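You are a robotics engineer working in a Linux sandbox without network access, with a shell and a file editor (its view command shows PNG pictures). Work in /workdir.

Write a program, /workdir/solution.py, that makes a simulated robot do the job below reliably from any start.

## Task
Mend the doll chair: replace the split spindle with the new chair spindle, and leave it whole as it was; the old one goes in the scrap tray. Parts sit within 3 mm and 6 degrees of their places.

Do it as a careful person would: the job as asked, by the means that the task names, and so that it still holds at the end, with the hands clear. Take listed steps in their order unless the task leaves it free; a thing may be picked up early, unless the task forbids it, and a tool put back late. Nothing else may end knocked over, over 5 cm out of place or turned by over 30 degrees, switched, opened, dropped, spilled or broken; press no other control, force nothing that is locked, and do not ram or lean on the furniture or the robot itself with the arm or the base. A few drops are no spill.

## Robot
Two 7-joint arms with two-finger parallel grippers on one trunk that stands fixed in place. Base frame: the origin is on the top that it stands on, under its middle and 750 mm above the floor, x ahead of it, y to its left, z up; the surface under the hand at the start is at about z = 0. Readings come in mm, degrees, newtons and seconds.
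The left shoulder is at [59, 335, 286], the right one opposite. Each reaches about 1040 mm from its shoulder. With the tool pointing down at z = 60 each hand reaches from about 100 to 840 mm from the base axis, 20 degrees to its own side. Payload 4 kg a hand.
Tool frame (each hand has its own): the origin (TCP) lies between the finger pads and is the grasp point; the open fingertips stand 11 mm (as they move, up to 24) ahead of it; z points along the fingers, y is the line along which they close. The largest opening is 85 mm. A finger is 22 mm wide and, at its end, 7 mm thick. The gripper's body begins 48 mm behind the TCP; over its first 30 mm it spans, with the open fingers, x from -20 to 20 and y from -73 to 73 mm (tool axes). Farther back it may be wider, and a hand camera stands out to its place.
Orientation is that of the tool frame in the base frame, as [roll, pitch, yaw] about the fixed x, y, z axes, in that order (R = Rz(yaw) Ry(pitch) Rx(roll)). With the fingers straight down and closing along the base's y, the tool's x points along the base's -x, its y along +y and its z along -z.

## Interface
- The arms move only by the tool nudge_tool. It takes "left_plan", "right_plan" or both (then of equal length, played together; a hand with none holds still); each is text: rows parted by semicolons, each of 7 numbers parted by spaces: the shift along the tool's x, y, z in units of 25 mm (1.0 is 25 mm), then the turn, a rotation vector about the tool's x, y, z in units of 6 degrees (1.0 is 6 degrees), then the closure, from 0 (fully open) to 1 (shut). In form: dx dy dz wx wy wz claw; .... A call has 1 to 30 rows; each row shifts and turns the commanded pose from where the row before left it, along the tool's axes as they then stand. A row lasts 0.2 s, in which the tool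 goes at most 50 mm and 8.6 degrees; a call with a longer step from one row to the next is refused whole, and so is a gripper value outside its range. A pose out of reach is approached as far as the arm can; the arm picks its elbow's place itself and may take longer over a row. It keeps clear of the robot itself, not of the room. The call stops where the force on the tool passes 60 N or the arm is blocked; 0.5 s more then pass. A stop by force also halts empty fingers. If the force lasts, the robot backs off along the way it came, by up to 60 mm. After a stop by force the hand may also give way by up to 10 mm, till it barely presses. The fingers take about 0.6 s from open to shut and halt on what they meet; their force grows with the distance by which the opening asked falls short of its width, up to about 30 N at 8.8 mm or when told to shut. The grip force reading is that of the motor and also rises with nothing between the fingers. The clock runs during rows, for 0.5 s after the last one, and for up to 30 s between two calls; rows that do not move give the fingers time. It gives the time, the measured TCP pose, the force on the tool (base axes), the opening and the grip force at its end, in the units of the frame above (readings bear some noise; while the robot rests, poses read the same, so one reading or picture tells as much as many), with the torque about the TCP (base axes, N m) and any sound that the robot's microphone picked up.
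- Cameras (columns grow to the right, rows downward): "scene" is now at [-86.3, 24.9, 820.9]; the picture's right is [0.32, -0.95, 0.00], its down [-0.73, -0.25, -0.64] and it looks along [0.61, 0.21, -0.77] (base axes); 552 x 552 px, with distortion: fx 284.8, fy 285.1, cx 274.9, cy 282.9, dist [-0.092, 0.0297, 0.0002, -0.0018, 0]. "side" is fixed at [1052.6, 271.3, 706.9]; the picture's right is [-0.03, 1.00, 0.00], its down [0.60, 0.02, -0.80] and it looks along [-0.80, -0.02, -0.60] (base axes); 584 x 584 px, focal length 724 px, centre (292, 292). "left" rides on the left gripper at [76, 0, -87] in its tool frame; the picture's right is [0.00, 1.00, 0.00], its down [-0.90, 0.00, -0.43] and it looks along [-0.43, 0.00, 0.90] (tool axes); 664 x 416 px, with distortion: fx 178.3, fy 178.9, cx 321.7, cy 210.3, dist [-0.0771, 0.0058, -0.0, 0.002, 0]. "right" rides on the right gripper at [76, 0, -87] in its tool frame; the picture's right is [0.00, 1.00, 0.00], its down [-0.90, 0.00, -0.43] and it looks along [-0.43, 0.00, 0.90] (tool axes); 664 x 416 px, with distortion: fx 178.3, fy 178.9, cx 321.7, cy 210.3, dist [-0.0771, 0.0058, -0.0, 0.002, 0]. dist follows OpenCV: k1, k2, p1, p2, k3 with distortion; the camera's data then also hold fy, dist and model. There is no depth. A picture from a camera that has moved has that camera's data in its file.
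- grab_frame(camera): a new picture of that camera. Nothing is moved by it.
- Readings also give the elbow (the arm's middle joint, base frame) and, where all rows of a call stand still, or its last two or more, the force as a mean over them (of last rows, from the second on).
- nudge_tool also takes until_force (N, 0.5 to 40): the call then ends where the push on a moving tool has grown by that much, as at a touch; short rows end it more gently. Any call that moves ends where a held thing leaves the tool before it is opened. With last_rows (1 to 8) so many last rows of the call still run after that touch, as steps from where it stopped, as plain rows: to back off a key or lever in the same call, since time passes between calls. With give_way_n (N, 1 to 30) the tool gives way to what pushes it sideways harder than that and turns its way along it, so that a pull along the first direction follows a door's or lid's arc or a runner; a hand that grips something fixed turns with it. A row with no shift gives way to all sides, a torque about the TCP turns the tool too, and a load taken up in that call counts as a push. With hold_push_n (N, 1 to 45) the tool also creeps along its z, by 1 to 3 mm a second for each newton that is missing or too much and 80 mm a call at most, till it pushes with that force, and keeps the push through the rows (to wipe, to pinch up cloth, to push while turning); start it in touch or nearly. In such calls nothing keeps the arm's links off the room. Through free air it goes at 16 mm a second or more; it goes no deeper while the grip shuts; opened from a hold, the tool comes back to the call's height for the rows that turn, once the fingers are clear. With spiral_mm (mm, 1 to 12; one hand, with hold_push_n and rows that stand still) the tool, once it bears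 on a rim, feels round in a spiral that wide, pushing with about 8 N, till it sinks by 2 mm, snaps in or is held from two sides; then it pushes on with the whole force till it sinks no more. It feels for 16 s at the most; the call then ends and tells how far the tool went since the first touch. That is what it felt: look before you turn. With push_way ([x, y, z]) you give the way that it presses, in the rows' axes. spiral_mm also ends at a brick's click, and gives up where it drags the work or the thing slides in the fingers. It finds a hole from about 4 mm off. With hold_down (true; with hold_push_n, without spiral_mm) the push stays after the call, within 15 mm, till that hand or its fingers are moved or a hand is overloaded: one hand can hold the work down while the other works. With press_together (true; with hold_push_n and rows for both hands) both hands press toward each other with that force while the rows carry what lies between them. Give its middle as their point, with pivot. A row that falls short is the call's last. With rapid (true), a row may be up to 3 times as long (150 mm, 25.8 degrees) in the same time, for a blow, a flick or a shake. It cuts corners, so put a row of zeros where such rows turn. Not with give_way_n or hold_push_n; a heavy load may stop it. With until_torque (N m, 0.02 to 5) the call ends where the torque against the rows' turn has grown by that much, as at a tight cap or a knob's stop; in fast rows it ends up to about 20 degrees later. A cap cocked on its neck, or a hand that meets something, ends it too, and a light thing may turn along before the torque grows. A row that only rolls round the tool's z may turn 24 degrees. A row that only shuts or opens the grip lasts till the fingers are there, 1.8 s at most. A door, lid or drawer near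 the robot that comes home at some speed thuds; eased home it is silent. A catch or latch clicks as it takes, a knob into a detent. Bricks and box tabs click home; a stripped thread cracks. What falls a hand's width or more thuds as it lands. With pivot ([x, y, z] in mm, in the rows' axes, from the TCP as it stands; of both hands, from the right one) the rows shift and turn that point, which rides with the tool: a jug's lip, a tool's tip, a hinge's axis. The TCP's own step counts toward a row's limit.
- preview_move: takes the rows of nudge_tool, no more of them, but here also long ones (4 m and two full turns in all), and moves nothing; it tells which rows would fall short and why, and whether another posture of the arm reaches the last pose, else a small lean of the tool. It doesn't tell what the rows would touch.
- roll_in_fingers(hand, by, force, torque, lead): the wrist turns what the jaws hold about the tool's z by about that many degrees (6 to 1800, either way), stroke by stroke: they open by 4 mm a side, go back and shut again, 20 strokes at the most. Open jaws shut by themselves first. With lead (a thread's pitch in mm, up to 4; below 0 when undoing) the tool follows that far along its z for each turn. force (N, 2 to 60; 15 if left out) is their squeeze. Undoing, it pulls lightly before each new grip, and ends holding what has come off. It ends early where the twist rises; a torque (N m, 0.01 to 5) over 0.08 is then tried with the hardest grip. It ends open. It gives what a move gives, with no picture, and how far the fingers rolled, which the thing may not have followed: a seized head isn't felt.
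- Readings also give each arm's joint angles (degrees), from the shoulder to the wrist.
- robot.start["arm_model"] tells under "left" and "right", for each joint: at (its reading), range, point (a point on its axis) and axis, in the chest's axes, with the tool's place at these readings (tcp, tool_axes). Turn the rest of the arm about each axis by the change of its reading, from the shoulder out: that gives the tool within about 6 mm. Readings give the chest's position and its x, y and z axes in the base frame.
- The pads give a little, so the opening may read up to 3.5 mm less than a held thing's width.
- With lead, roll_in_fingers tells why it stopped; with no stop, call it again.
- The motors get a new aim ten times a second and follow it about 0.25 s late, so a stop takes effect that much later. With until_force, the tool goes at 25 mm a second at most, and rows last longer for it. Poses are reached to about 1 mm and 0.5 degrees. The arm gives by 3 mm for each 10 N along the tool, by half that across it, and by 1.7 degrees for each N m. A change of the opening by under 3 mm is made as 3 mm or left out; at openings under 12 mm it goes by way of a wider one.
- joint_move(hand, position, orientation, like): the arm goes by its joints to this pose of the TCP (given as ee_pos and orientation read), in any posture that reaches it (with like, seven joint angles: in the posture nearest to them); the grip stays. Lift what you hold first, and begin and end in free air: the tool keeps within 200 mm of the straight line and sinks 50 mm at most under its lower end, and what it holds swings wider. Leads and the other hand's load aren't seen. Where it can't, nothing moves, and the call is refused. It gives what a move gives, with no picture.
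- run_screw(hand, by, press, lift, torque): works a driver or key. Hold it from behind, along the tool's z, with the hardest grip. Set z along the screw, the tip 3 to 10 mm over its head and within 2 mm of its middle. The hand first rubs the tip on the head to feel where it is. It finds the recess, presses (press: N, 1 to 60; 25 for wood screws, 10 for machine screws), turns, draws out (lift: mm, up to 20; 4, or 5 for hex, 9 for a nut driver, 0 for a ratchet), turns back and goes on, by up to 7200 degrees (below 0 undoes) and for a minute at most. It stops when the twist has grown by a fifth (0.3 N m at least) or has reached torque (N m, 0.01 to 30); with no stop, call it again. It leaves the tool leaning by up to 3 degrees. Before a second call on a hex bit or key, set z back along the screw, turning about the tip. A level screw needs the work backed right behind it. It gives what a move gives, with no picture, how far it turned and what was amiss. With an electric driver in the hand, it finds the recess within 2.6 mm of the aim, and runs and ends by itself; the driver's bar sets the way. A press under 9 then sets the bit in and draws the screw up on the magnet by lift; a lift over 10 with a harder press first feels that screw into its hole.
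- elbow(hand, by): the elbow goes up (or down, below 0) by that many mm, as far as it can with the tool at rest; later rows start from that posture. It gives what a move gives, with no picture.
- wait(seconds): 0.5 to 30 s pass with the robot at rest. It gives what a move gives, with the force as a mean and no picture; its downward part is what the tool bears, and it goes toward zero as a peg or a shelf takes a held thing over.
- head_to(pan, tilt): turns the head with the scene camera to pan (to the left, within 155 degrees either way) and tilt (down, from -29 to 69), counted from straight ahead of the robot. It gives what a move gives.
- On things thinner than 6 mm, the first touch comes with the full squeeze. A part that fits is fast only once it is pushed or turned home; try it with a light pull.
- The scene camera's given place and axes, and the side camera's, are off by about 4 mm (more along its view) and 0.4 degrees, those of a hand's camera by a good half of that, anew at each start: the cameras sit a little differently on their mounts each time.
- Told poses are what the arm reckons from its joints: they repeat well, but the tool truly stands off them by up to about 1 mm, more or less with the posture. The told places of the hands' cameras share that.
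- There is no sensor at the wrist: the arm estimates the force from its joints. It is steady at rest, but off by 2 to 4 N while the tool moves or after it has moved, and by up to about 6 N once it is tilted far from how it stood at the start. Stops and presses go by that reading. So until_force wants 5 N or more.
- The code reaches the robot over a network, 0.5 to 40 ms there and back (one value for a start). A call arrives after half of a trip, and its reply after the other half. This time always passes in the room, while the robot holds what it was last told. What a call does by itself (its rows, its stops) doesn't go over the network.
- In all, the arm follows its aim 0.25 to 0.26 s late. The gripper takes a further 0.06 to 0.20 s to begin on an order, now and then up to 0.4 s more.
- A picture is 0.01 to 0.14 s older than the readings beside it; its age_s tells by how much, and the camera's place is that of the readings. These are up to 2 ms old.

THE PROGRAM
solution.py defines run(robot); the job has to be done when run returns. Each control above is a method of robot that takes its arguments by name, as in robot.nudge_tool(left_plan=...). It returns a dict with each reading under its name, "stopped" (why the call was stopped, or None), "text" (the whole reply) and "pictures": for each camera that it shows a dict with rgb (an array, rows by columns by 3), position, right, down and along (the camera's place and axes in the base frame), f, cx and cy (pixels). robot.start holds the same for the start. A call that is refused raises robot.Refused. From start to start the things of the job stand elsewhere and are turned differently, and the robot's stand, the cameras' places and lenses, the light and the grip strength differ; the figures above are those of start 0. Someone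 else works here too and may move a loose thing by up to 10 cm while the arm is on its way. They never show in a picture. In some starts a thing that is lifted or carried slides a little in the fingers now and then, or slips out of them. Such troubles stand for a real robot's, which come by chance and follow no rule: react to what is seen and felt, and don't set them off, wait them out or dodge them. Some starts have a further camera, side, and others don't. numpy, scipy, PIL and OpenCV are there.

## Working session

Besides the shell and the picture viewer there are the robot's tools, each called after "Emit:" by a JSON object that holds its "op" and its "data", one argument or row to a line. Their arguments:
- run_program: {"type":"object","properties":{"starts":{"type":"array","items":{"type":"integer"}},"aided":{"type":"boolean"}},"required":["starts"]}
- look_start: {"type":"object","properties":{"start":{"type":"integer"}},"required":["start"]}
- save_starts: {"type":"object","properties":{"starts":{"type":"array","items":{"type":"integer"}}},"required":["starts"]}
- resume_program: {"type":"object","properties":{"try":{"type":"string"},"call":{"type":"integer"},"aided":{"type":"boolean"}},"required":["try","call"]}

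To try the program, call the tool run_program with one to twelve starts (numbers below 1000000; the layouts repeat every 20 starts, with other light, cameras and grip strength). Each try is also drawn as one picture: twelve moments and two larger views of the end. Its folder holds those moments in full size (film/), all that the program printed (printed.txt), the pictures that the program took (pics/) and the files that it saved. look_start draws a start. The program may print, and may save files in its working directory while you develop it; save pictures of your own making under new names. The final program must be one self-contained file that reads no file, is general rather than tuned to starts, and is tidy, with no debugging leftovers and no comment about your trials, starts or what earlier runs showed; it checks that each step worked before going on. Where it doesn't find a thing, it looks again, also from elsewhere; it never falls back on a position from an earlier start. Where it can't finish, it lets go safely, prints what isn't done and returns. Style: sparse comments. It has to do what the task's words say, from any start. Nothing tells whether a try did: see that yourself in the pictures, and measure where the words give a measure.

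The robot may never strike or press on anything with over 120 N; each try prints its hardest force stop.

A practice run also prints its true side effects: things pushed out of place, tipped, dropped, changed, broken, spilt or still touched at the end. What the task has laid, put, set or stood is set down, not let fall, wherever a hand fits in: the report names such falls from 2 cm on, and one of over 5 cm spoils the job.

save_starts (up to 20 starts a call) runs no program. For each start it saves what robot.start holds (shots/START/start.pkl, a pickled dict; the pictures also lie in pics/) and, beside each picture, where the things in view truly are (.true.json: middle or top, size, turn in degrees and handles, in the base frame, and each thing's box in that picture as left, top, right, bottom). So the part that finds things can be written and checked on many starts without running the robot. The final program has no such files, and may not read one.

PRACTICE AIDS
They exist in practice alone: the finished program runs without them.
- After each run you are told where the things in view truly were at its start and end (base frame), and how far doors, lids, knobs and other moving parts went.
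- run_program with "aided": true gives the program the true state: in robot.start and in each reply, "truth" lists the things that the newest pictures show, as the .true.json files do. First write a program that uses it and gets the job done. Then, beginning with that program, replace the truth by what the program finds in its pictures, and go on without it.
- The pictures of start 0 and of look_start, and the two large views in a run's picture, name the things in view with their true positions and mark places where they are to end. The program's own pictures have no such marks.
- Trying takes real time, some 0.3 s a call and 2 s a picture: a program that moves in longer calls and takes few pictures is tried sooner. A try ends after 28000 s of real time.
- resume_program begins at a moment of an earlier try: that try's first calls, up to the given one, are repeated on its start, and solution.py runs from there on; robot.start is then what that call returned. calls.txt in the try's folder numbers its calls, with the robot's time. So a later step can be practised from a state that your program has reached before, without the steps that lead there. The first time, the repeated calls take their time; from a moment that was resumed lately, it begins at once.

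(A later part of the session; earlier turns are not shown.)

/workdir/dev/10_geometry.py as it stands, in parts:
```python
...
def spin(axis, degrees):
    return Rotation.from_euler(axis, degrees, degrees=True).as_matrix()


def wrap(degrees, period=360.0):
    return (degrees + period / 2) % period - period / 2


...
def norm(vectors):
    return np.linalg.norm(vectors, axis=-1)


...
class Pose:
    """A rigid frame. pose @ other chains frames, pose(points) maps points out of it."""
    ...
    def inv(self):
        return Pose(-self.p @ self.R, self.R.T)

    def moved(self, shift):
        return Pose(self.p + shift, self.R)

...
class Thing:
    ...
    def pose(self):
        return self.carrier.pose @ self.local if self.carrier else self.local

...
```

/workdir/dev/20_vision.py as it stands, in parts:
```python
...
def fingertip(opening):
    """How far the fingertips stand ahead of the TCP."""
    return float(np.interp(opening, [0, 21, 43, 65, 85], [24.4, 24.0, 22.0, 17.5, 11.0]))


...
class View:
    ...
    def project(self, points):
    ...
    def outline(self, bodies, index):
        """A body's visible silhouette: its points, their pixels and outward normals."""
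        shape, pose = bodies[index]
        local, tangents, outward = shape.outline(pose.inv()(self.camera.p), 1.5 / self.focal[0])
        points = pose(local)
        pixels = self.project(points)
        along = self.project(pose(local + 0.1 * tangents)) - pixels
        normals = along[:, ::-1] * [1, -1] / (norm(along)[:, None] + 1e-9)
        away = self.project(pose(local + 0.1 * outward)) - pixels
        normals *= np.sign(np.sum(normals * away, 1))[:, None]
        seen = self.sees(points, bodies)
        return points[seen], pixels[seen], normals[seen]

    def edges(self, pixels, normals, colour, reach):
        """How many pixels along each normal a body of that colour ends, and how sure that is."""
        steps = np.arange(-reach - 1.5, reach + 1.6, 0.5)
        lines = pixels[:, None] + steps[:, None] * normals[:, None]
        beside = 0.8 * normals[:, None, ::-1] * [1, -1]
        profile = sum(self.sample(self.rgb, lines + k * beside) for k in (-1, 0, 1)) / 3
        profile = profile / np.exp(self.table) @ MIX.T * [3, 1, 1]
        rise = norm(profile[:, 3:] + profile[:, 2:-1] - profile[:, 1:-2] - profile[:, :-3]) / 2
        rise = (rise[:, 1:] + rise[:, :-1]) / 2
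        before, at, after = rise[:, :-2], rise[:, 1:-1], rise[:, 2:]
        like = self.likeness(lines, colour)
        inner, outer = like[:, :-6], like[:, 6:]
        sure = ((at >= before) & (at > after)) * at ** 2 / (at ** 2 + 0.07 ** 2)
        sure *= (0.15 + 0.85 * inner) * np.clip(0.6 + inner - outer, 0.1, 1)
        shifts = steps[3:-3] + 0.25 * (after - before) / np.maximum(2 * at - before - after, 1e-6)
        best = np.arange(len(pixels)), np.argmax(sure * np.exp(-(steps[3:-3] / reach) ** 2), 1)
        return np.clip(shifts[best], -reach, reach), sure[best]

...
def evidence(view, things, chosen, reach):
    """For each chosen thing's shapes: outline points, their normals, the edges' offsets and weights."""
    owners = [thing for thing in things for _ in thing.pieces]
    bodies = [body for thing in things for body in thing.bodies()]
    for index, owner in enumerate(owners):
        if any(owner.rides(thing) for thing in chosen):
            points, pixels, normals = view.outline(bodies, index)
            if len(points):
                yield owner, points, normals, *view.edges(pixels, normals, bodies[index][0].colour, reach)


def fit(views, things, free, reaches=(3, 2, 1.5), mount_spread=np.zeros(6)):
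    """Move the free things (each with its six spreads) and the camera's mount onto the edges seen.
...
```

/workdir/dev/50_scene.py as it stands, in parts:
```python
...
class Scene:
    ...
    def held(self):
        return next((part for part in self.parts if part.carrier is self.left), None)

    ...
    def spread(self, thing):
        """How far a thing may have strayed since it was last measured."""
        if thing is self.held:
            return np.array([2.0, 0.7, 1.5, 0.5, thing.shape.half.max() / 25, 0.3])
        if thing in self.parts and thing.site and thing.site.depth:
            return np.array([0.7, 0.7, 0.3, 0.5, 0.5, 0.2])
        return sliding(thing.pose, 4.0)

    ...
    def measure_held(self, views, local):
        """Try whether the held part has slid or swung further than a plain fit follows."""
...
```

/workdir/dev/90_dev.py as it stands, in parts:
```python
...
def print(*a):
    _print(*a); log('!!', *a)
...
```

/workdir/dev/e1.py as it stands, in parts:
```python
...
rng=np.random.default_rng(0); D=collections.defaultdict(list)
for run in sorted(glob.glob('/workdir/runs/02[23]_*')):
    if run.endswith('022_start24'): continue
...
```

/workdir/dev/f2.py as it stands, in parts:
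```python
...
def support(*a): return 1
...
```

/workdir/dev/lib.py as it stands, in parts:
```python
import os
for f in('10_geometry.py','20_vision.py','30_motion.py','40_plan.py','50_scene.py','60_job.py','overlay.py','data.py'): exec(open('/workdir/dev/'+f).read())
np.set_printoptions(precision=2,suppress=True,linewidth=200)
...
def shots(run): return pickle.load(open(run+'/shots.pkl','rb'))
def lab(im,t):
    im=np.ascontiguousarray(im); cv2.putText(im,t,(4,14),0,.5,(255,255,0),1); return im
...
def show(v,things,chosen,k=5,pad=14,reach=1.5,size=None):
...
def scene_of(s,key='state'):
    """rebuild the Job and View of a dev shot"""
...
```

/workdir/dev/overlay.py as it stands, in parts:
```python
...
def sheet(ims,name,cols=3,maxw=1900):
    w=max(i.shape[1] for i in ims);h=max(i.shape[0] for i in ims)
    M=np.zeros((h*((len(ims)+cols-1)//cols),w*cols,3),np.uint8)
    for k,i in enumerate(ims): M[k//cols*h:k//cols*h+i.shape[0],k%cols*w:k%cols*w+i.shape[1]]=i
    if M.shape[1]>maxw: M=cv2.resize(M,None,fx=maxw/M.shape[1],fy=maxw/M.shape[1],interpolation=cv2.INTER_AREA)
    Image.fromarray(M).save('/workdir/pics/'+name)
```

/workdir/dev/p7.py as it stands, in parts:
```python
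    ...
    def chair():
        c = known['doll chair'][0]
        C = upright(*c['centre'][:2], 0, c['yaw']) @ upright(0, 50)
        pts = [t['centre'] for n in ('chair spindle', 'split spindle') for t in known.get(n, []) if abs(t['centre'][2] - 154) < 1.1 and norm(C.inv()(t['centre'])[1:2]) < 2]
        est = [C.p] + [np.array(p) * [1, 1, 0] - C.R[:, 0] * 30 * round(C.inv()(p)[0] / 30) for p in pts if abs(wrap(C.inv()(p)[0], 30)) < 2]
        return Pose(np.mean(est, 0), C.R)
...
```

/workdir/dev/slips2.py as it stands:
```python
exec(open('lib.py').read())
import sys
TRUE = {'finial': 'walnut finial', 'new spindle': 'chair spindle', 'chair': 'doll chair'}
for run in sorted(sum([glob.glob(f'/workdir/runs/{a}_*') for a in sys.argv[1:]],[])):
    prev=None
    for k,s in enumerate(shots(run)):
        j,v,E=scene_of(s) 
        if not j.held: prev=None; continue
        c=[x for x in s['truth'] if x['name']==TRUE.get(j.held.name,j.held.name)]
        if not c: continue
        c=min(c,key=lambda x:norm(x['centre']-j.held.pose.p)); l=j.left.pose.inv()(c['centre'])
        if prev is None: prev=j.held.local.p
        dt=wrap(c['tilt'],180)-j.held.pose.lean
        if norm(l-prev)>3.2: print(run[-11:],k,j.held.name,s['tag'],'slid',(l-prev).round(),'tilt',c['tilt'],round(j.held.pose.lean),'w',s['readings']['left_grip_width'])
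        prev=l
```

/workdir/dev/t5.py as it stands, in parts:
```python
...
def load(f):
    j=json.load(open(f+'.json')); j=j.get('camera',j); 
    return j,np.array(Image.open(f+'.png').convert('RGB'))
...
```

```bash
cd /workdir/dev; export OMP_NUM_THREADS=1; python3 slips2.py 022 023; cat > h1.py <<'EOF'
# held-part measuring under perturbed beliefs
exec(open('lib.py').read())
import sys,collections,time
rng=np.random.default_rng(int(sys.argv[1])); D=collections.defaultdict(list)
TRUE = {'finial': 'walnut finial', 'new spindle': 'chair spindle', 'chair': 'doll chair'}
for run in sorted(glob.glob('/workdir/runs/02[3-9]_*'))[int(sys.argv[1])%2::2]:
    for k,s in enumerate(shots(run)):
        if 'after' not in s: continue
        j,v,E=scene_of(s,'after'); t=j.held
        if not t or E.index(t) not in s['things']: continue
        c=[x for x in s['truth'] if x['name']==TRUE.get(t.name,t.name)]
        if not c: continue
        c=np.array(min(c,key=lambda x:norm(x['centre']-t.pose.p))['centre']); good=t.local
        for kind in ('none','x','z','xz'):
            d=np.array([rng.choice([-1,1])*rng.uniform(4,12)*('x' in kind),0,rng.uniform(4,16)*('z' in kind)])
            if t.name=='finial': d*=.7
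            t.local=b=good.moved(-d); t0=time.time()
            fit([v],j.things,{t:j.spread(t)},(4,2.5,1.5)); j.measure_held([v],b)
            e=norm(t.pose.p-c); D[t.name,kind].append((e,time.time()-t0))
            if kind=='none' and e>2.5: print(run[-11:],k,t.name,(t.pose.p-c).round(1),support([v],j.things,t))
for key in sorted(D):
    a=np.array(D[key]); print(key,len(a),'bad',(a[:,0]>2.5).sum(),'med',np.median(a[:,0]).round(1),'time',a[:,1].mean().round(2))
EOF
python3 h1.py 0 > /tmp/a0 & python3 h1.py 1 > /tmp/a1; wait; cat /tmp/a0 /tmp/a1
```

```text
022_start24 17 crest rail confirm chair,crest rail slid [  2.  -0. -46.] tilt 2 2 w 20.9
022_start28 20 split spindle confirm scrap tray,split spindle slid [ 1. -4.  1.] tilt 84 84 w 12.0
022_start28 26 new spindle confirm chair,new spindle slid [-3. -1. -0.] tilt 5 0 w 12.0
022_start28 27 new spindle confirm chair,new spindle slid [-4.  0. -1.] tilt 11 0 w 12.0
022_start37 43 finial confirm chair,finial slid [1. 1. 7.] tilt 1 0 w 20.8
023_start28 22 split spindle confirm scrap tray,split spindle slid [ 1. -3.  1.] tilt 84 84 w 12.0
023_start37 30 crest rail confirm crest rail slid [ 8. -0. 16.] tilt 0 0 w 20.0
023_start37 32 crest rail confirm chair,crest rail slid [  3.  -0. -13.] tilt 0 0 w 20.0
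023_start37 30 crest rail [-4.  -7.1 13. ] 0.1572660273472028
023_start37 31 crest rail [-0.4 -0.5  6. ] 0.5678643604959854
('crest rail', 'none') 13 bad 2 med 1.0 time 0.18
('crest rail', 'x') 13 bad 9 med 8.0 time 0.18
('crest rail', 'xz') 13 bad 12 med 11.8 time 0.17
('crest rail', 'z') 13 bad 6 med 2.5 time 0.18
('finial', 'none') 24 bad 0 med 1.1 time 0.1
('finial', 'x') 24 bad 1 med 1.2 time 0.1
('finial', 'xz') 24 bad 23 med 9.9 time 0.1
('finial', 'z') 24 bad 11 med 2.4 time 0.1
('new spindle', 'none') 6 bad 0 med 0.9 time 0.13
('new spindle', 'x') 6 bad 5 med 3.9 time 0.13
('new spindle', 'xz') 6 bad 6 med 12.4 time 0.13
('new spindle', 'z') 6 bad 6 med 11.0 time 0.13
('split spindle', 'none') 6 bad 0 med 0.9 time 0.16
('split spindle', 'x') 6 bad 5 med 7.8 time 0.15
('split spindle', 'xz') 6 bad 6 med 9.8 time 0.16
('split spindle', 'z') 6 bad 5 med 8.3 time 0.16
023_start28 9 finial [-0.2 -2.7 -0.9] 0.31757284707656075
023_start28 14 finial [-1.1 -2.4 -0.5] 0.22486668998057077
023_start28 21 split spindle [ 0.9 -2.2 -1.4] 0.29826693402255616
023_start28 22 split spindle [-0.2 -2.6 -1.9] 0.1416686442295368
023_start28 25 new spindle [ 1.5 -2.   0.1] 0.2248926591461196
023_start38 14 finial [-2.8  0.2 -0.5] 0.20632398840774935
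023_start40 27 new spindle [-1.8  1.6  1.4] 0.286298537848429
023_start40 38 finial [-0.3  2.5  0.5] 0.2993526506082695
('crest rail', 'none') 12 bad 0 med 1.3 time 0.18
('crest rail', 'x') 12 bad 10 med 9.4 time 0.18
('crest rail', 'xz') 12 bad 12 med 11.3 time 0.18
('crest rail', 'z') 12 bad 6 med 2.5 time 0.18
('finial', 'none') 24 bad 4 med 2.1 time 0.1
('finial', 'x') 24 bad 9 med 2.2 time 0.1
('finial', 'xz') 24 bad 24 med 9.2 time 0.1
('finial', 'z') 24 bad 13 med 2.6 time 0.1
('new spindle', 'none') 6 bad 2 med 1.3 time 0.13
('new spindle', 'x') 6 bad 4 med 3.8 time 0.13
('new spindle', 'xz') 6 bad 6 med 10.5 time 0.14
('new spindle', 'z') 6 bad 6 med 8.9 time 0.13
('split spindle', 'none') 6 bad 2 med 2.0 time 0.19
('split spindle', 'x') 6 bad 6 med 9.1 time 0.19
('split spindle', 'xz') 6 bad 6 med 9.5 time 0.19
('split spindle', 'z') 6 bad 5 med 11.2 time 0.2
```

```bash
cd /workdir/dev; export OMP_NUM_THREADS=1; cat > h2.py <<'EOF'
# dump all multi-start results for held parts: support and offset from the reference
exec(open('lib.py').read())
import sys,collections,time
TRUE = {'finial': 'walnut finial', 'new spindle': 'chair spindle', 'chair': 'doll chair'}
out=[]
for run in sorted(glob.glob('/workdir/runs/02[23]_*'))[int(sys.argv[1])%2::2]:
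    if run.endswith('022_start24'): continue
    for k,s in enumerate(shots(run)):
        if 'after' not in s: continue
        j,v,E=scene_of(s,'after'); t=j.held
        if not t or E.index(t) not in s['things']: continue
        c=[x for x in s['truth'] if x['name']==TRUE.get(t.name,t.name)]
        if not c: continue
        c=np.array(min(c,key=lambda x:norm(x['centre']-t.pose.p))['centre']); good=t.local
        if norm(t.pose.p-c)>3.3: good=Pose(j.left.pose.inv()(c),good.R)
        R=[]
        for x,z in itertools.product((-15,-10,-5,0,5,10,15),(-15,-10,-5,0,5,10,15)):
            t.local=good.moved([x,0,z]); fit([v],j.things,{t:j.spread(t)},(3,1.5))
            R.append((x,z,*(t.local.p-good.p),support([v],j.things,t)))
        out.append((run[-11:],k,t.name,s['tag'],np.array(R)))
pickle.dump(out,open(f'/tmp/h2_{sys.argv[1]}.pkl','wb'))
EOF
python3 h2.py 0 & python3 h2.py 1; wait; cat > h3.py <<'EOF'
import pickle,numpy as np,collections
O=sum([pickle.load(open(f'/tmp/h2_{i}.pkl','rb')) for i in (0,1)],[]); D=collections.defaultdict(list)
for run,k,n,tag,R in O:
    d=np.linalg.norm(R[:,2:5],axis=1); near=R[d<2.5]; far=R[d>4]
    a=R[24,5]; b=far[np.argmax(far[:,5])]
    D[n].append((a,b[5],(d<2.5).sum()))
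    if b[5]>a: print(run,k,n,tag,round(a,2),b.round(2))
for n,a in D.items():
    a=np.array(a); print(n,len(a),'true',np.percentile(a[:,0],[0,10,50]).round(2),'false',np.percentile(a[:,1],[50,90,100]).round(2),'diff',np.percentile(a[:,0]-a[:,1],[0,10,50]).round(2),'basin',np.percentile(a[:,2],[0,10,50]))
EOF
python3 h3.py
```

```text
022_start35 19 split spindle confirm split spindle 0.43 [-10.    10.    -9.14   0.02  10.72   0.44]
022_start35 20 split spindle confirm scrap tray,split spindle 0.17 [10.   -5.    9.31  0.37 -5.77  0.21]
022_start35 25 new spindle confirm new spindle 0.34 [-5.    5.   -3.61  0.02  5.27  0.38]
022_start35 26 new spindle confirm chair,new spindle 0.23 [  5.   -15.     4.94   0.12 -15.03   0.27]
022_start35 27 new spindle confirm chair,new spindle 0.12 [-5.   15.   -5.17 -0.11 14.9   0.15]
022_start37 8 finial confirm chair,finial 0.18 [ 0.    5.   -2.37  0.26  3.97  0.21]
022_start37 19 split spindle confirm split spindle 0.34 [ 5.   -5.    4.42  0.19 -5.54  0.38]
022_start37 20 split spindle confirm scrap tray,split spindle 0.21 [ 5.   -5.    4.53  0.05 -5.68  0.22]
022_start37 23 new spindle confirm new spindle 0.44 [-5.   10.   -4.61  0.13  9.83  0.49]
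022_start37 24 new spindle confirm chair,new spindle 0.26 [-5.    5.   -3.53 -0.    5.4   0.28]
022_start37 32 finial confirm finial 0.2 [ 0.    5.   -2.37  0.16  3.94  0.21]
022_start37 33 finial confirm chair,finial 0.24 [ 5.   -5.    3.1  -0.22 -5.53  0.24]
022_start37 43 finial confirm chair,finial 0.26 [ 0.    5.   -2.28 -0.11  4.01  0.3 ]
022_start37 44 finial confirm chair,finial 0.22 [-5.    5.   -3.58  0.32  5.02  0.23]
022_start37 46 finial confirm chair,finial 0.21 [ 0.    5.   -2.61 -0.13  3.85  0.22]
022_start37 49 finial confirm finial 0.16 [-5.    5.   -3.95  0.23  5.39  0.24]
023_start24 27 split spindle confirm scrap tray,split spindle 0.24 [-10.    -5.    -9.77  -0.21  -4.82   0.28]
023_start24 30 new spindle confirm new spindle 0.29 [-5.    5.   -3.53 -0.21  5.27  0.32]
023_start24 31 new spindle confirm chair,new spindle 0.37 [-5.    5.   -3.66 -0.22  5.32  0.38]
023_start37 14 finial confirm chair,finial 0.23 [ 0.    5.   -2.35  0.12  3.88  0.25]
023_start37 21 split spindle confirm split spindle 0.37 [-5.    5.   -4.48 -0.2   5.53  0.4 ]
023_start37 22 split spindle confirm scrap tray,split spindle 0.14 [ 5.    0.    4.86  0.27 -0.55  0.2 ]
023_start37 25 new spindle confirm new spindle 0.12 [  5.   -15.     4.8    0.28 -15.25   0.17]
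023_start37 35 finial confirm finial 0.28 [-5.    5.   -3.26 -0.01  5.17  0.29]
023_start37 39 finial confirm finial 0.22 [ 0.    5.   -2.37  0.08  3.85  0.24]
023_start39 9 finial confirm finial 0.3 [-5.    5.   -3.   -0.06  5.64  0.31]
023_start39 22 split spindle confirm scrap tray,split spindle 0.2 [ 5.   -5.    5.46 -0.43 -4.59  0.22]
023_start39 25 new spindle confirm new spindle 0.28 [-5.   10.   -4.54 -0.28  9.94  0.29]
023_start39 26 new spindle confirm chair,new spindle 0.32 [  0.   -10.     1.46   0.37  -9.85   0.39]
022_start28 8 finial confirm chair,finial 0.21 [ 0.    5.   -2.6   0.03  3.93  0.23]
022_start28 19 split spindle confirm split spindle 0.3 [ 5.   10.    2.09 -0.04  9.97  0.34]
022_start28 20 split spindle confirm scrap tray,split spindle 0.12 [-15.   -10.   -14.11   0.04  -9.78   0.16]
022_start28 23 new spindle confirm new spindle 0.21 [ 5.   -5.    3.66  0.01 -5.08  0.21]
022_start28 24 new spindle confirm chair,new spindle 0.14 [  5.   -15.     5.08   0.61 -15.24   0.2 ]
022_start28 25 new spindle confirm chair,new spindle 0.12 [-5.    5.   -5.26 -0.05  4.96  0.14]
022_start28 26 new spindle confirm chair,new spindle 0.04 [  0.   -15.    -0.17   0.63 -15.16   0.11]
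022_start28 27 new spindle confirm chair,new spindle 0.04 [ 15.   -15.    15.33   0.55 -15.09   0.09]
022_start36 8 finial confirm chair,finial 0.24 [ 0.    5.   -2.44  0.02  3.78  0.26]
022_start36 11 finial confirm finial 0.28 [ 0.    5.   -2.41  0.01  3.69  0.29]
022_start36 12 finial confirm chair,finial 0.24 [ 0.    5.   -2.47  0.01  3.76  0.24]
022_start36 21 split spindle confirm split spindle 0.23 [ 5.   15.    2.59  0.02 15.3   0.27]
022_start36 25 new spindle confirm new spindle 0.26 [  5.   -15.     4.61  -0.38 -15.26   0.27]
022_start36 26 new spindle confirm chair,new spindle 0.21 [  5.   -15.     4.92  -0.23 -15.15   0.26]
022_start36 27 new spindle confirm chair,new spindle 0.18 [ 0.   -5.    0.69  0.08 -4.86  0.19]
022_start36 34 finial confirm finial 0.25 [ 0.    5.   -2.46 -0.04  3.86  0.27]
022_start36 35 finial confirm chair,finial 0.33 [ 0.    5.   -2.38 -0.01  3.75  0.34]
022_start36 39 finial confirm chair,finial 0.33 [ 0.    5.   -2.35 -0.04  3.61  0.33]
022_start38 19 split spindle confirm split spindle 0.39 [-5.   10.   -6.6   0.04  8.12  0.4 ]
022_start38 20 split spindle confirm scrap tray,split spindle 0.16 [10.   -5.   10.15 -0.23 -5.07  0.23]
022_start38 25 new spindle confirm new spindle 0.27 [-5.   10.   -4.6  -0.18 10.    0.29]
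022_start38 26 new spindle confirm chair,new spindle 0.24 [ 5.000e+00 -1.500e+01  4.650e+00  1.000e-02 -1.513e+01  2.700e-01]
022_start38 27 new spindle confirm chair,new spindle 0.12 [  5.   -15.     4.68   0.35 -15.36   0.17]
022_start38 35 finial confirm chair,finial 0.24 [-5.   10.   -5.39  0.01  9.8   0.25]
023_start28 14 finial confirm chair,finial 0.22 [ 0.    5.   -2.55 -0.05  4.    0.24]
023_start28 21 split spindle confirm split spindle 0.3 [ 0.000e+00  1.500e+01 -3.100e-01  1.000e-02  1.399e+01  3.500e-01]
023_start28 22 split spindle confirm scrap tray,split spindle 0.14 [-15.   -10.   -14.2   -0.07 -10.14   0.14]
023_start28 25 new spindle confirm new spindle 0.23 [  5.   -15.     5.08  -0.19 -15.05   0.23]
023_start28 26 new spindle confirm chair,new spindle 0.15 [  5.   -15.     4.89   0.49 -15.3    0.18]
023_start28 34 finial confirm finial 0.18 [-5.    5.   -3.61  0.04  5.31  0.2 ]
023_start28 38 finial confirm finial 0.27 [ 0.    5.   -2.6  -0.03  4.02  0.3 ]
023_start38 21 split spindle confirm split spindle 0.36 [ 0.   15.   -0.04  0.04 13.57  0.36]
023_start38 22 split spindle confirm scrap tray,split spindle 0.17 [15.    0.   15.37 -0.07 -0.47  0.18]
023_start38 26 new spindle confirm chair,new spindle 0.31 [  5.   -15.     4.66  -0.23 -15.18   0.34]
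023_start40 9 finial confirm finial 0.36 [ 0.    5.   -2.32 -0.16  4.25  0.37]
023_start40 24 split spindle confirm scrap tray,split spindle 0.19 [ 5.   -5.    4.62  0.1  -5.29  0.19]
023_start40 27 new spindle confirm new spindle 0.3 [ 0.    5.   -0.81 -0.13  4.71  0.3 ]
023_start40 28 new spindle confirm chair,new spindle 0.24 [ 5.   -5.    3.49  0.03 -5.27  0.24]
finial 84 true [0.16 0.2  0.26] false [0.24 0.32 0.37] diff [-0.08 -0.02  0.02] basin [1. 1. 1.]
crest rail 43 true [0.65 0.67 0.76] false [0.57 0.62 0.77] diff [0.03 0.09 0.2 ] basin [1. 1. 1.]
split spindle 22 true [0.12 0.14 0.25] false [0.28 0.39 0.44] diff [-0.07 -0.05 -0.02] basin [1. 1. 1.]
new spindle 29 true [0.04 0.12 0.24] false [0.27 0.38 0.49] diff [-0.07 -0.05 -0.03] basin [1. 1. 1.]
```

```bash
cd /workdir/dev; export OMP_NUM_THREADS=1; cat > h4.py <<'EOF'
exec(open('lib.py').read())
import sys
run=glob.glob(f'/workdir/runs/{sys.argv[1]}')[0]; name=sys.argv[2]
for k,s in list(enumerate(shots(run)))[int(sys.argv[3]):int(sys.argv[4])]:
    j,v,E=scene_of(s,'after')
    for c in [x for x in s['truth'] if x['name']==name]:
        print(k,s['n'],s['tag'][8:],'| tool',j.left.pose.inv()(c['centre']).round(1),'chair',j.chair.pose.inv()(c['centre']).round(1),'tilt',c.get('tilt'),'yaw',round(wrap(c['yaw']-j.chair.pose.yaw,180)),'w',s['readings']['left_grip_width'],j.held and (j.held.name,j.held.local.p.round(1)))
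EOF
python3 h4.py 023_start37 'crest rail' 15 35; sed -n '/crest rail  ->/,/step.*split/p' /workdir/runs/023_start37/log.txt | head -60
```

```text
15 121 chair,finial | tool [-82.7 -17.5 -43.4] chair [ -0.7  -0.4 218. ] tilt 0 yaw 0 w 38.0 None
16 125 chair,crest rail | tool [-1.   0.3 64.1] chair [ -0.8   0.1 218. ] tilt 0 yaw 0 w 35.1 None
17 133 crest rail | tool [-0.7  0.  17.5] chair [ -0.8   0.1 270. ] tilt 0 yaw 0 w 20.0 ('crest rail', array([ 0. ,  0.3, 18.4]))
18 136 chair,crest rail | tool [-1.   0.3 17.5] chair [  -0.9 -101.   147. ] tilt 0 yaw 0 w 20.0 ('crest rail', array([-0.5, -0.1, 18.7]))
19 145 chair,crest rail | tool [ 8.2  0.5 63.3] chair [   8.3 -102.6  116. ] tilt 0 yaw 0 w 36.4 None
20 151 chair,split spindle | tool [-11.6  -8.9 193.6] chair [   8.9 -102.5  116. ] tilt 0 yaw 0 w 20.3 None
21 162 split spindle | tool [-32.6  -8.9 162.1] chair [   8.9 -102.5  116. ] tilt 0 yaw 0 w 12.0 ('split spindle', array([-39.9,  -0.2,  41. ]))
22 167 scrap tray,split spindle | tool [ 134.8 -173.4  -50.6] chair [   8.9 -102.5  116. ] tilt 0 yaw 0 w 12.0 ('split spindle', array([-39.5,  -0.1,  41.4]))
23 174 scrap tray,split spindle | tool [  82.  -173.3  -99.1] chair [   8.9 -102.5  116. ] tilt 0 yaw 0 w 19.5 None
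24 180 spindle holder,new spindle | tool [176.5 118.1  56.2] chair [   8.9 -102.5  116. ] tilt 0 yaw 0 w 22.9 None
25 191 new spindle | tool [177.4 115.2  35.7] chair [   8.9 -102.5  116. ] tilt 0 yaw 0 w 12.0 ('new spindle', array([-0.2, -0.2, 55.9]))
26 194 chair,new spindle | tool [ 43.2 -94.7 275.7] chair [   7.6 -102.6  116. ] tilt 0 yaw 0 w 12.0 ('new spindle', array([-0.4, -0.3, 56. ]))
27 197 chair | tool [ 43.1 -95.  118.9] chair [   8.2 -102.7  116. ] tilt 0 yaw 0 w 12.0 ('new spindle', array([-0.4, -0.3, 56. ]))
28 207 chair,new spindle | tool [ 43.6 -94.5 138.6] chair [   8.1 -102.7  116. ] tilt 0 yaw 0 w 21.6 None
29 211 chair,crest rail | tool [ 9.2  0.1 64.5] chair [   8.4 -103.   116. ] tilt 0 yaw 0 w 35.6 None
30 222 crest rail | tool [ 8.5 -0.  34.1] chair [   7.6 -103.5  152. ] tilt 0 yaw -1 w 20.0 ('crest rail', array([ 0.3,  0.8, 20.1]))
31 225 chair,crest rail | tool [ 7.6  0.1 34.4] chair [  9.5  -1.2 256. ] tilt 0 yaw 0 w 20.0 ('crest rail', array([ 6.3,  1.1, 20.2]))
32 259 chair,crest rail | tool [11.  -0.2 21.5] chair [  5.1   2.3 268. ] tilt 0 yaw -1 w 20.0 ('crest rail', array([11.7,  0.2, 21.4]))
33 270 chair,crest rail | tool [11.4  0.4 67.4] chair [ -0.4   0.1 218. ] tilt 0 yaw 0 w 36.4 None
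34 274 chair,finial | tool [-19.  -82.  -42.1] chair [  0.1  -0.3 218. ] tilt 0 yaw 0 w 36.4 None
step 121 182.2 crest rail  -> (0, -102, 116.0) w 38.0 [-28  45 -49  80  35  70 -34]
    16 chair s0.62 d0.5/0.1 e[-0.3 -0.7  0. ] crest s0.71 d0.4/0.2 e[-0.5 -0.7  0. ]
    17 crest* s0.75 d0.5/0.4 e[-0.6 -0.4  0.9]
step 133 197.6 crest rail held -> (0, -102, 116.0) w 20.0 [-32  26 -45  85  19  77 -69]
    18 chair s0.39 d0.8/0.2 e[-0.8 -0.1  0. ] crest* s0.77 d0.7/0.8 e[ 0.  -0.7  1.2]
      # 141 210.5 nudge stopped in row 24 (left hand): touch
    19 chair s0.41 d0.9/0.2 e[-0.3  0.3  0. ] crest s0.17 d0.6/0.2 e[5.3 7.3 0. ]
step 145 213.6 split spindle  -> (0, 0, 20) w 36.4 [-16  42 -38  79  27  68 -80]
step 207 308.3 crest rail  -> (0, 0, 218) w 21.6 [-14  22 -15  89   6  70  92]
    29 chair s0.39 d0.5/0.1 e[0.1 0.2 0. ] crest s0.16 d0.2/0.0 e[5.5 7.2 0. ]
    30 crest* s0.13 d2.3/6.4 e[  4.1   7.1 -14. ]
step 222 327.6 crest rail held -> (0, 0, 218) w 20.0 [ 15  36  18  80 -12  66 -49]
    31 chair s0.61 d1.4/0.2 e[-0.2 -0.9  0. ] crest* s0.57 d6.0/0.1 e[  0.9   2.9 -14. ]
      # 231 336.9 nudge stopped in row 5 (left hand): touch
      # 237 342.7 nudge stopped in row 9 (left hand): touch
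      # 243 348.4 nudge stopped in row 8 (left hand): touch
      # 249 353.9 nudge stopped in row 7 (left hand): touch
      # 255 359.5 nudge stopped in row 7 (left hand): touch
!! Trouble: the crest rail does not go into its place
step 256 360.2 crest rail held -> (0, 0, 218) w 20.0 [ 18  17  21  93  -1  68 -52]
    32 chair s0.79 d0.6/0.3 e[-0.7 -0.6  0. ] crest* s0.74 d5.6/0.3 e[-0.7 -0.3 -0.1]
      # 266 374.0 nudge stopped in row 3 (left hand): touch
    33 chair s0.76 d0.6/0.1 e[-0.2 -0.4  0. ] crest s0.77 d1.0/0.1 e[-0.4  0.3  0.1]
step 270 377.1 finial  -> (-60, 0, 242.5) w 36.4 [ 19  16  21  93   0  68 -54]
    34 chair s0.36 d0.7/0.0 e[ 0.4 -0.2  0. ] finia s0.52 d0.9/0.0 e[0.  0.  0.5]
    35 finia* s0.27 d0.6/0.0 e[ 0.4 -0.2 -0.2]
step 287 394.9 finial held -> (-60, 0, 242.5) w 19.5 [ 12  31   8  94  -5  55 -13]
    36 chair s0.52 d0.6/0.0 e[-0.1 -0.6  0. ] finia* s0.34 d0.2/0.0 e[ 0.7 -0.3  0. ]
      # 296 408.1 nudge stopped in row 21 (left hand): touch
      # 297 411.6 nudge heard: snap | stopped in row 15 (left hand): touch
    37 chair s0.56 d2.2/0.2 e[ 0.  -0.4  0. ] finia s0.48 d2.5/0.2 e[ 0.7 -0.6  0.5]
step 302 415.6 finial  -> (60, 0, 242.5) w 37.7 [ 11  15   8  90  -2  76 -12]
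    38 chair s0.50 d0.3/0.1 e[ 0.1 -0.2  0. ] finia s0.65 d1.1/0.1 e[-0.2  0.3  0.5]
    39 finia* s0.21 d1.2/0.0 e[0.4 0.4 0.7]
step 318 432.6 finial held -> (60, 0, 242.5) w 20.8 [ 3 37  8 83 -6 61 -4]
    40 chair s0.41 d0.1/0.1 e[ 0.2 -0.3  0. ] finia* s0.27 d0.5/0.0 e[ 0.6 -0.3  0.7]
      # 327 445.9 nudge stopped in row 21 (left hand): touch
      # 328 449.8 nudge heard: snap
    41 chair s0.44 d1.9/0.6 e[ 0.  -0.7  0. ] finia s0.45 d1.2/0.6 e[0.  0.  0.5]
end 334 455.7 cpu 43 mount [-1.2  2.8 -0.4]
```

```bash
cd /workdir/dev; export OMP_NUM_THREADS=1; cat overlay.py | head -30; cat > h5.py <<'EOF'
exec(open('lib.py').read())
ims=[]
for run in ['023_start37','023_start28','023_start39']:
    n={}
    for k,s in enumerate(shots('/workdir/runs/'+run)):
        if 'after' not in s: continue
        j,v,E=scene_of(s,'after'); t=j.held
        if not t or t is j.rail or E.index(t) not in s['things']: continue
        n[t.name]=n.get(t.name,0)+1
        if n[t.name]>2: continue
        c=v.project(j.left.pose([0,0,30])[None])[0].astype(int)
        im=s['pic']['rgb'][c[1]-70:c[1]+70,c[0]-32:c[0]+32]
        ims.append(lab(cv2.resize(im,None,fx=3.4,fy=3.4,interpolation=cv2.INTER_CUBIC),f'{run[-2:]} {k} {t.name[:5]}'))
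sheet(ims,'h5.png',9)
EOF
python3 h5.py
```

```text
import pickle,numpy as np,cv2,json,glob
from PIL import Image
def truth_of(i):
    T={}
    for f in glob.glob(f'/workdir/shots/{i}/pics/*.true.json'):
        for t in json.load(open(f))['things']: T[(t['name'],tuple(t.get('centre',t.get('top'))))]=t
    return list(T.values())
def draw(view,bodies,k=4,box=None,mount=None):
    im=cv2.resize((view.rgb-12).astype(np.uint8),None,fx=k,fy=k,interpolation=cv2.INTER_CUBIC); allp=[]
    for b in range(len(bodies)):
        P,px,n=view.outline(bodies,b)
        allp.append(px)
        for q in px: cv2.circle(im,tuple(np.round((q+.5)*k-.5).astype(int)),1,(0,255,255),-1)
    if box is None:
        a=np.vstack(allp); box=[*(a.min(0)-12),*(a.max(0)+12)]
    x0,y0,x1,y1=[max(0,int(v*k)) for v in box]
    return im[y0:y1,x0:x1]
def sheet(ims,name,cols=3,maxw=1900):
    w=max(i.shape[1] for i in ims);h=max(i.shape[0] for i in ims)
    M=np.zeros((h*((len(ims)+cols-1)//cols),w*cols,3),np.uint8)
    for k,i in enumerate(ims): M[k//cols*h:k//cols*h+i.shape[0],k%cols*w:k%cols*w+i.shape[1]]=i
    if M.shape[1]>maxw: M=cv2.resize(M,None,fx=maxw/M.shape[1],fy=maxw/M.shape[1],interpolation=cv2.INTER_AREA)
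    Image.fromarray(M).save('/workdir/pics/'+name)
```

View /workdir/pics/h5.png

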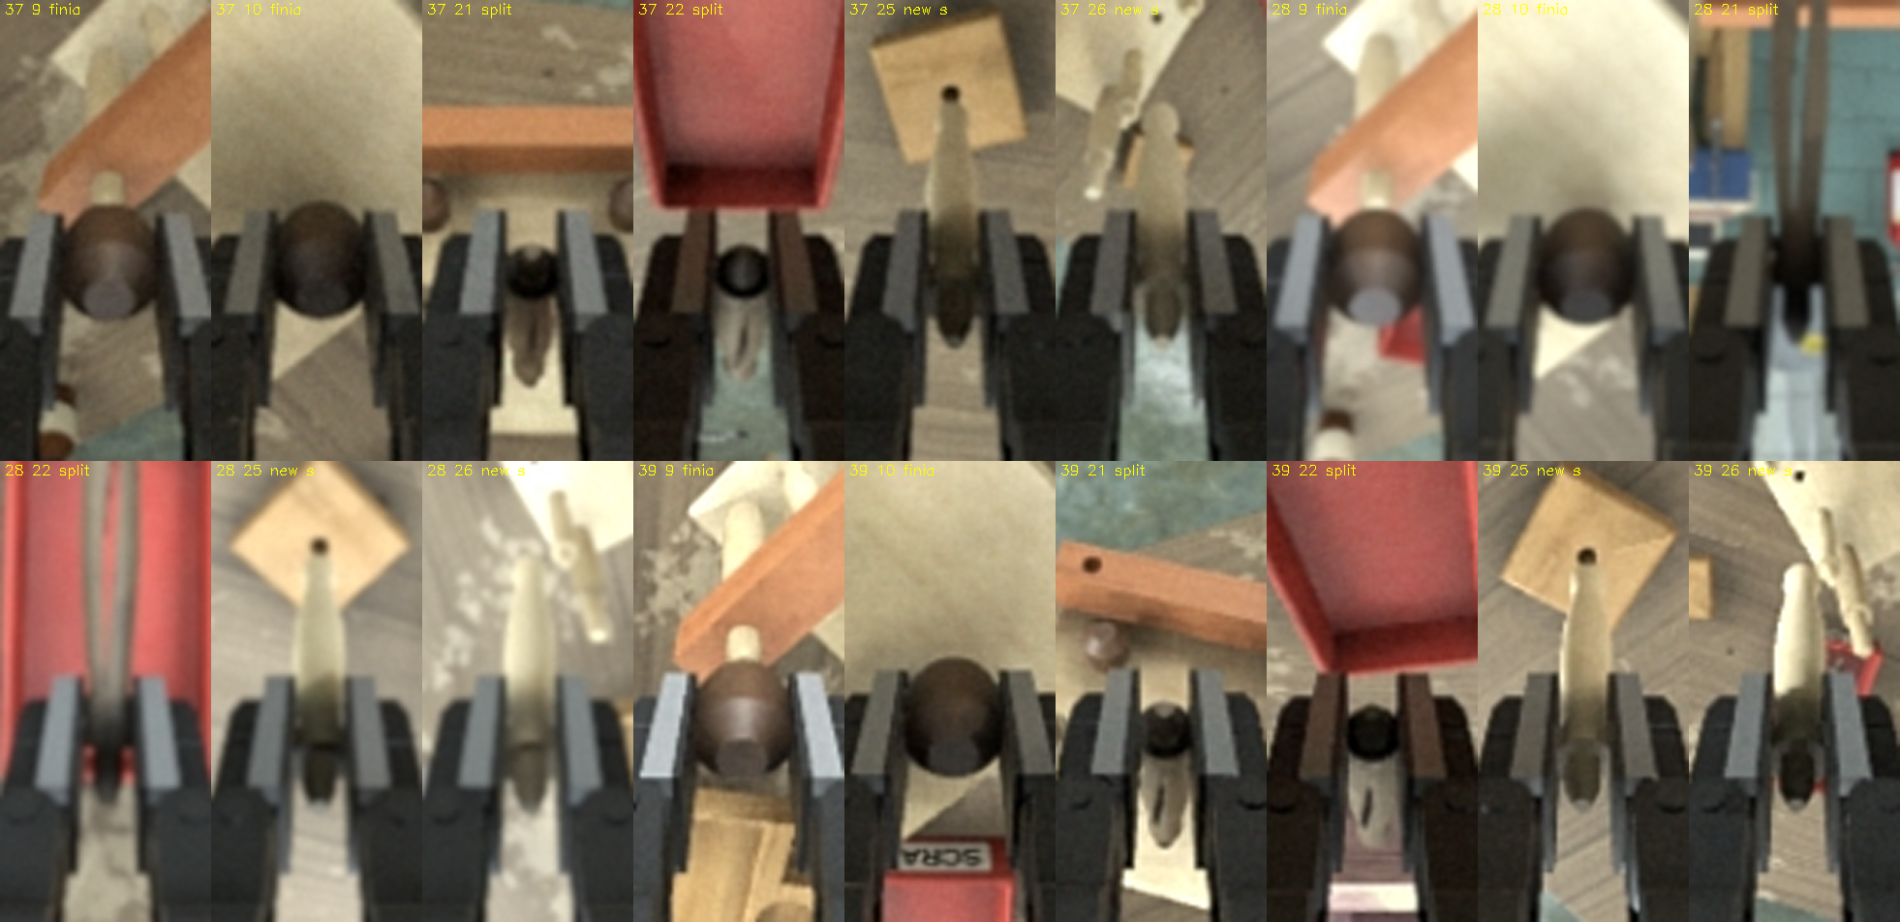

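```bash
cd /workdir/dev; export OMP_NUM_THREADS=1; cp -r /workdir/dev/[1-9]0_*.py old/ 2>/dev/null; python3 - <<'EOF'
import re
p='20_vision.py'; s=open(p).read()
s=s.replace('''    def edges(self, pixels, normals, colour, reach):
        """How many pixels along each normal a body of that colour ends, and how sure that is."""
''','''    def shaded(self, points):
        """Which points lie between the fingers, where it is too dark to tell colours."""
        tool, opening = self.grip
        x, y, z = tool.inv()(points).T
        return (np.abs(x) < 25) & (np.abs(y) < opening / 2 + 2) & (z < fingertip(opening) - 8)

    def edges(self, points, normals, colour, reach):
        """How many pixels along each normal a body of that colour ends, and how sure that is."""
        pixels = self.project(points)
''')
s=s.replace('''        sure *= (0.15 + 0.85 * inner) * np.clip(0.6 + inner - outer, 0.1, 1)
''','''        sure *= np.maximum((0.15 + 0.85 * inner) * np.clip(0.6 + inner - outer, 0.1, 1),
                           0.6 * self.shaded(points)[:, None])
''')
s=s.replace('''"""A body's visible silhouette: its points, their pixels and outward normals."""''','''"""A body's visible silhouette: its points and their outward normals in the picture."""''')
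s=s.replace("return points[seen], pixels[seen], normals[seen]","return points[seen], normals[seen]")
s=s.replace('''            points, pixels, normals = view.outline(bodies, index)''','''            points, normals = view.outline(bodies, index)''')
s=s.replace("*view.edges(pixels, normals,","*view.edges(points, normals,")
open(p,'w').write(s)
EOF
sed -i 's/P,px,n=view.outline(bodies,b)/P,n=view.outline(bodies,b); px=view.project(P)/' overlay.py
cat > h6.py <<'EOF'
exec(open('lib.py').read())
ims=[]
for run in ['023_start37','023_start28','023_start39']:
    n={}
    for k,s in enumerate(shots('/workdir/runs/'+run)):
        if 'after' not in s: continue
        j,v,E=scene_of(s,'after'); t=j.held
        if not t or t is j.rail or E.index(t) not in s['things']: continue
        n[t.name]=n.get(t.name,0)+1
        if n[t.name]>2: continue
        b=t.local; fit([v],j.things,{t:j.spread(t)},(3,1.5))
        im=show(v,j.things,[t],5,10)[:460,:210]
        ims.append(lab(im,f'{support([v],j.things,t):.2f} {(t.local.p-b.p).round(1)}'))
sheet(ims,'h5.png',9)
EOF
python3 h6.py
```

```text
(no output)
```

View /workdir/pics/h5.png

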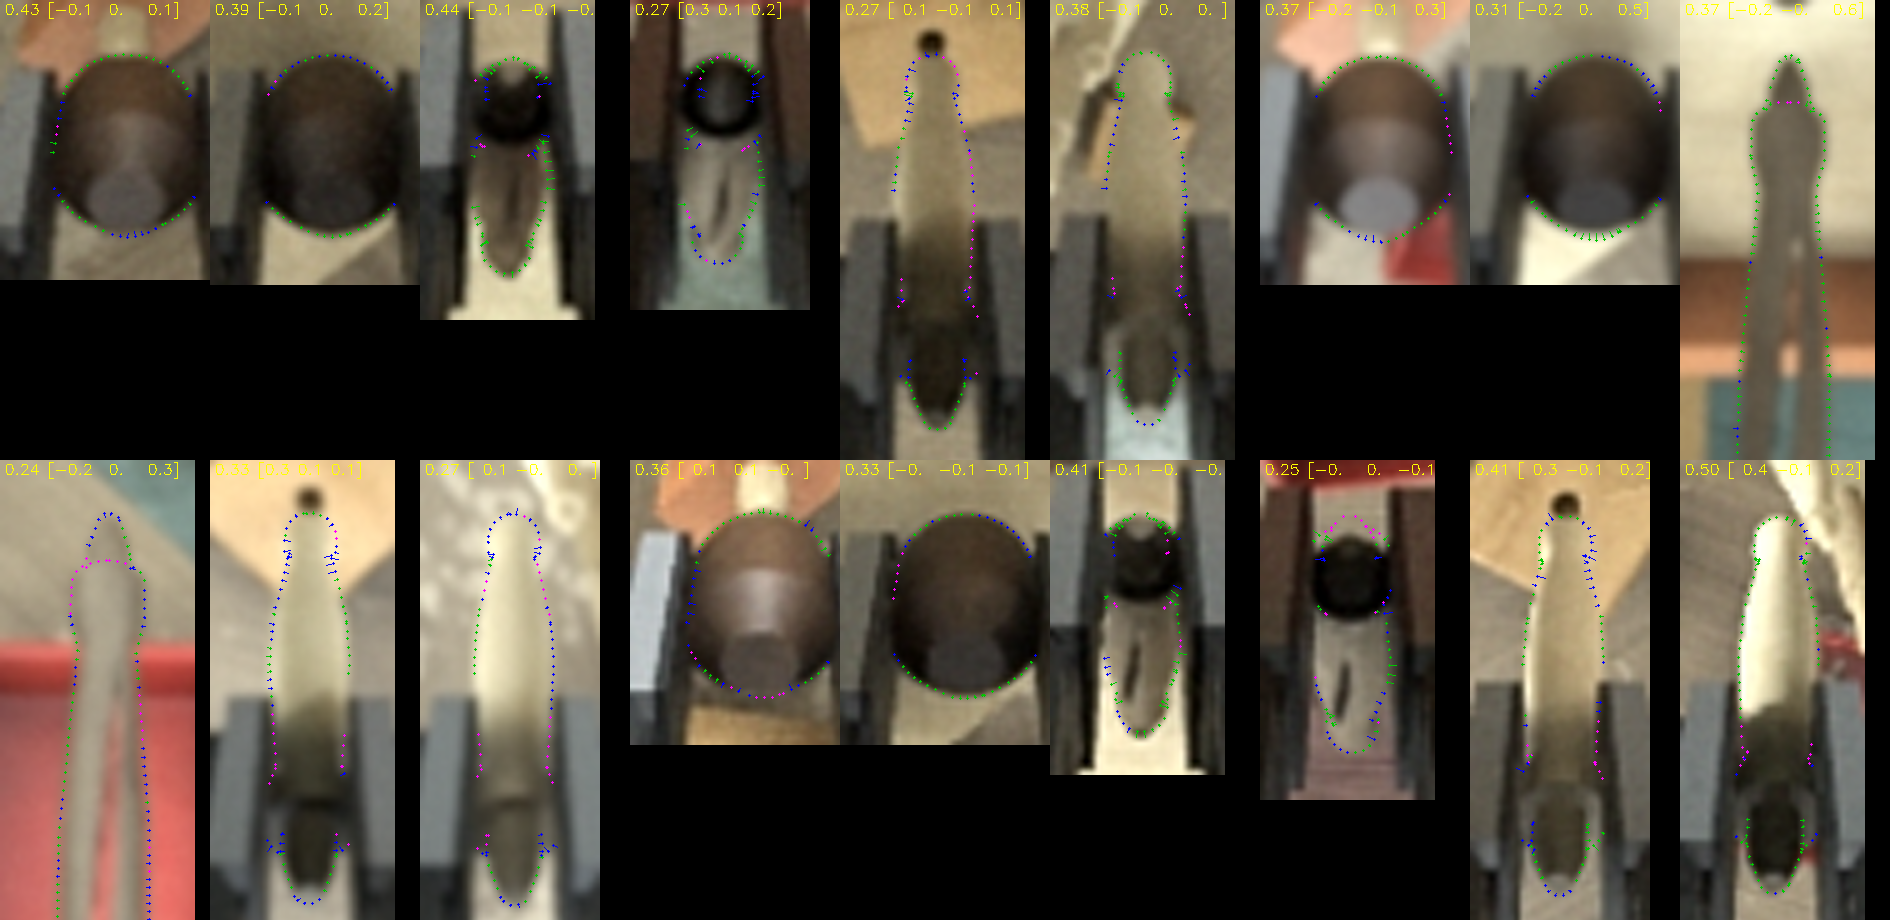

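```bash
cd /workdir/dev; export OMP_NUM_THREADS=1; cat > h2.py <<'EOF'
exec(open('lib.py').read())
import sys,collections,time
TRUE = {'finial': 'walnut finial', 'new spindle': 'chair spindle', 'chair': 'doll chair'}
out=[]
for run in sorted(glob.glob('/workdir/runs/02[23]_*'))[int(sys.argv[1])%2::2]:
    if run.endswith('022_start24'): continue
    for k,s in enumerate(shots(run)):
        if 'after' not in s: continue
        j,v,E=scene_of(s,'after'); t=j.held
        if not t or E.index(t) not in s['things']: continue
        c=[x for x in s['truth'] if x['name']==TRUE.get(t.name,t.name)]
        if not c: continue
        c=np.array(min(c,key=lambda x:norm(x['centre']-t.pose.p))['centre']); good=t.local
        if norm(t.pose.p-c)>3.3: continue
        sp=j.spread(t); 
        if t is not j.rail: sp[2]=.5
        R=[]
        for x,z,w in itertools.product((0,-12,-8,-4,4,8,12),(0,-15,-10,-5,5,10,15) if t is j.rail else [0],(0,-6,-3,3,6) if 'spindle' in t.name else [0]):
            t.local=Pose([x,0,z],spin('y',w))@good; fit([v],j.things,{t:sp},(3,1.5))
            e=max(norm(t.local([0,0,a])-good([0,0,a])) for a in (-t.shape.half[2],t.shape.half[2]))
            R.append((x,z,w,e,support([v],j.things,t)))
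        out.append((run[-11:],k,t.name,s['tag'],np.array(R)))
pickle.dump(out,open(f'/tmp/h2_{sys.argv[1]}.pkl','wb'))
EOF
python3 h2.py 0 & python3 h2.py 1; wait; cat > h3.py <<'EOF'
import pickle,numpy as np,collections
np.set_printoptions(suppress=True)
O=sum([pickle.load(open(f'/tmp/h2_{i}.pkl','rb')) for i in (0,1)],[]); D=collections.defaultdict(list)
for run,k,n,tag,R in O:
    d=R[:,3]; far=R[d>3]
    a=R[0,4]; b=far[np.argmax(far[:,4])]
    D[n].append((a,b[4],R[0,3]))
    if b[4]>a-.02 and n!='split spindle': print(run,k,n,tag,round(a,2),b.round(2))
for n,a in D.items():
    a=np.array(a); print(n,len(a),'true',np.percentile(a[:,0],[0,10,50]).round(2),'false',np.percentile(a[:,1],[50,90,100]).round(2),'diff',np.percentile(a[:,0]-a[:,1],[0,10,50]).round(2),'drift',np.percentile(a[:,2],[50,90,100]).round(1))
EOF
python3 h3.py
```

```text
022_start35 26 new spindle confirm chair,new spindle 0.38 [ 4.    0.   -3.    3.04  0.37]
022_start35 27 new spindle confirm chair,new spindle 0.21 [12.    0.   -6.   13.83  0.22]
022_start37 24 new spindle confirm chair,new spindle 0.33 [-8.    0.    3.    7.74  0.33]
022_start37 25 new spindle confirm chair,new spindle 0.28 [12.    0.   -6.   12.25  0.29]
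022_start28 24 new spindle confirm chair,new spindle 0.26 [0.   0.   3.   5.15 0.26]
022_start28 25 new spindle confirm chair,new spindle 0.2 [ 4.    0.   -6.    4.94  0.2 ]
022_start38 25 new spindle confirm new spindle 0.39 [4.   0.   0.   3.24 0.37]
023_start28 26 new spindle confirm chair,new spindle 0.27 [0.   0.   3.   6.45 0.26]
023_start40 27 new spindle confirm new spindle 0.38 [ 4.    0.   -3.    3.22  0.45]
finial 80 true [0.24 0.3  0.38] false [0.1  0.13 0.22] diff [0.16 0.21 0.27] drift [0.1 0.1 0.3]
crest rail 41 true [0.65 0.68 0.76] false [0.68 0.73 0.77] diff [0.02 0.05 0.08] drift [0.1 0.3 0.6]
split spindle 22 true [0.24 0.25 0.33] false [0.33 0.38 0.41] diff [-0.04 -0.02  0.03] drift [0.4 1.  1.1]
new spindle 27 true [0.2  0.26 0.38] false [0.31 0.42 0.49] diff [-0.07 -0.    0.04] drift [0.3 1.3 2.3]
```

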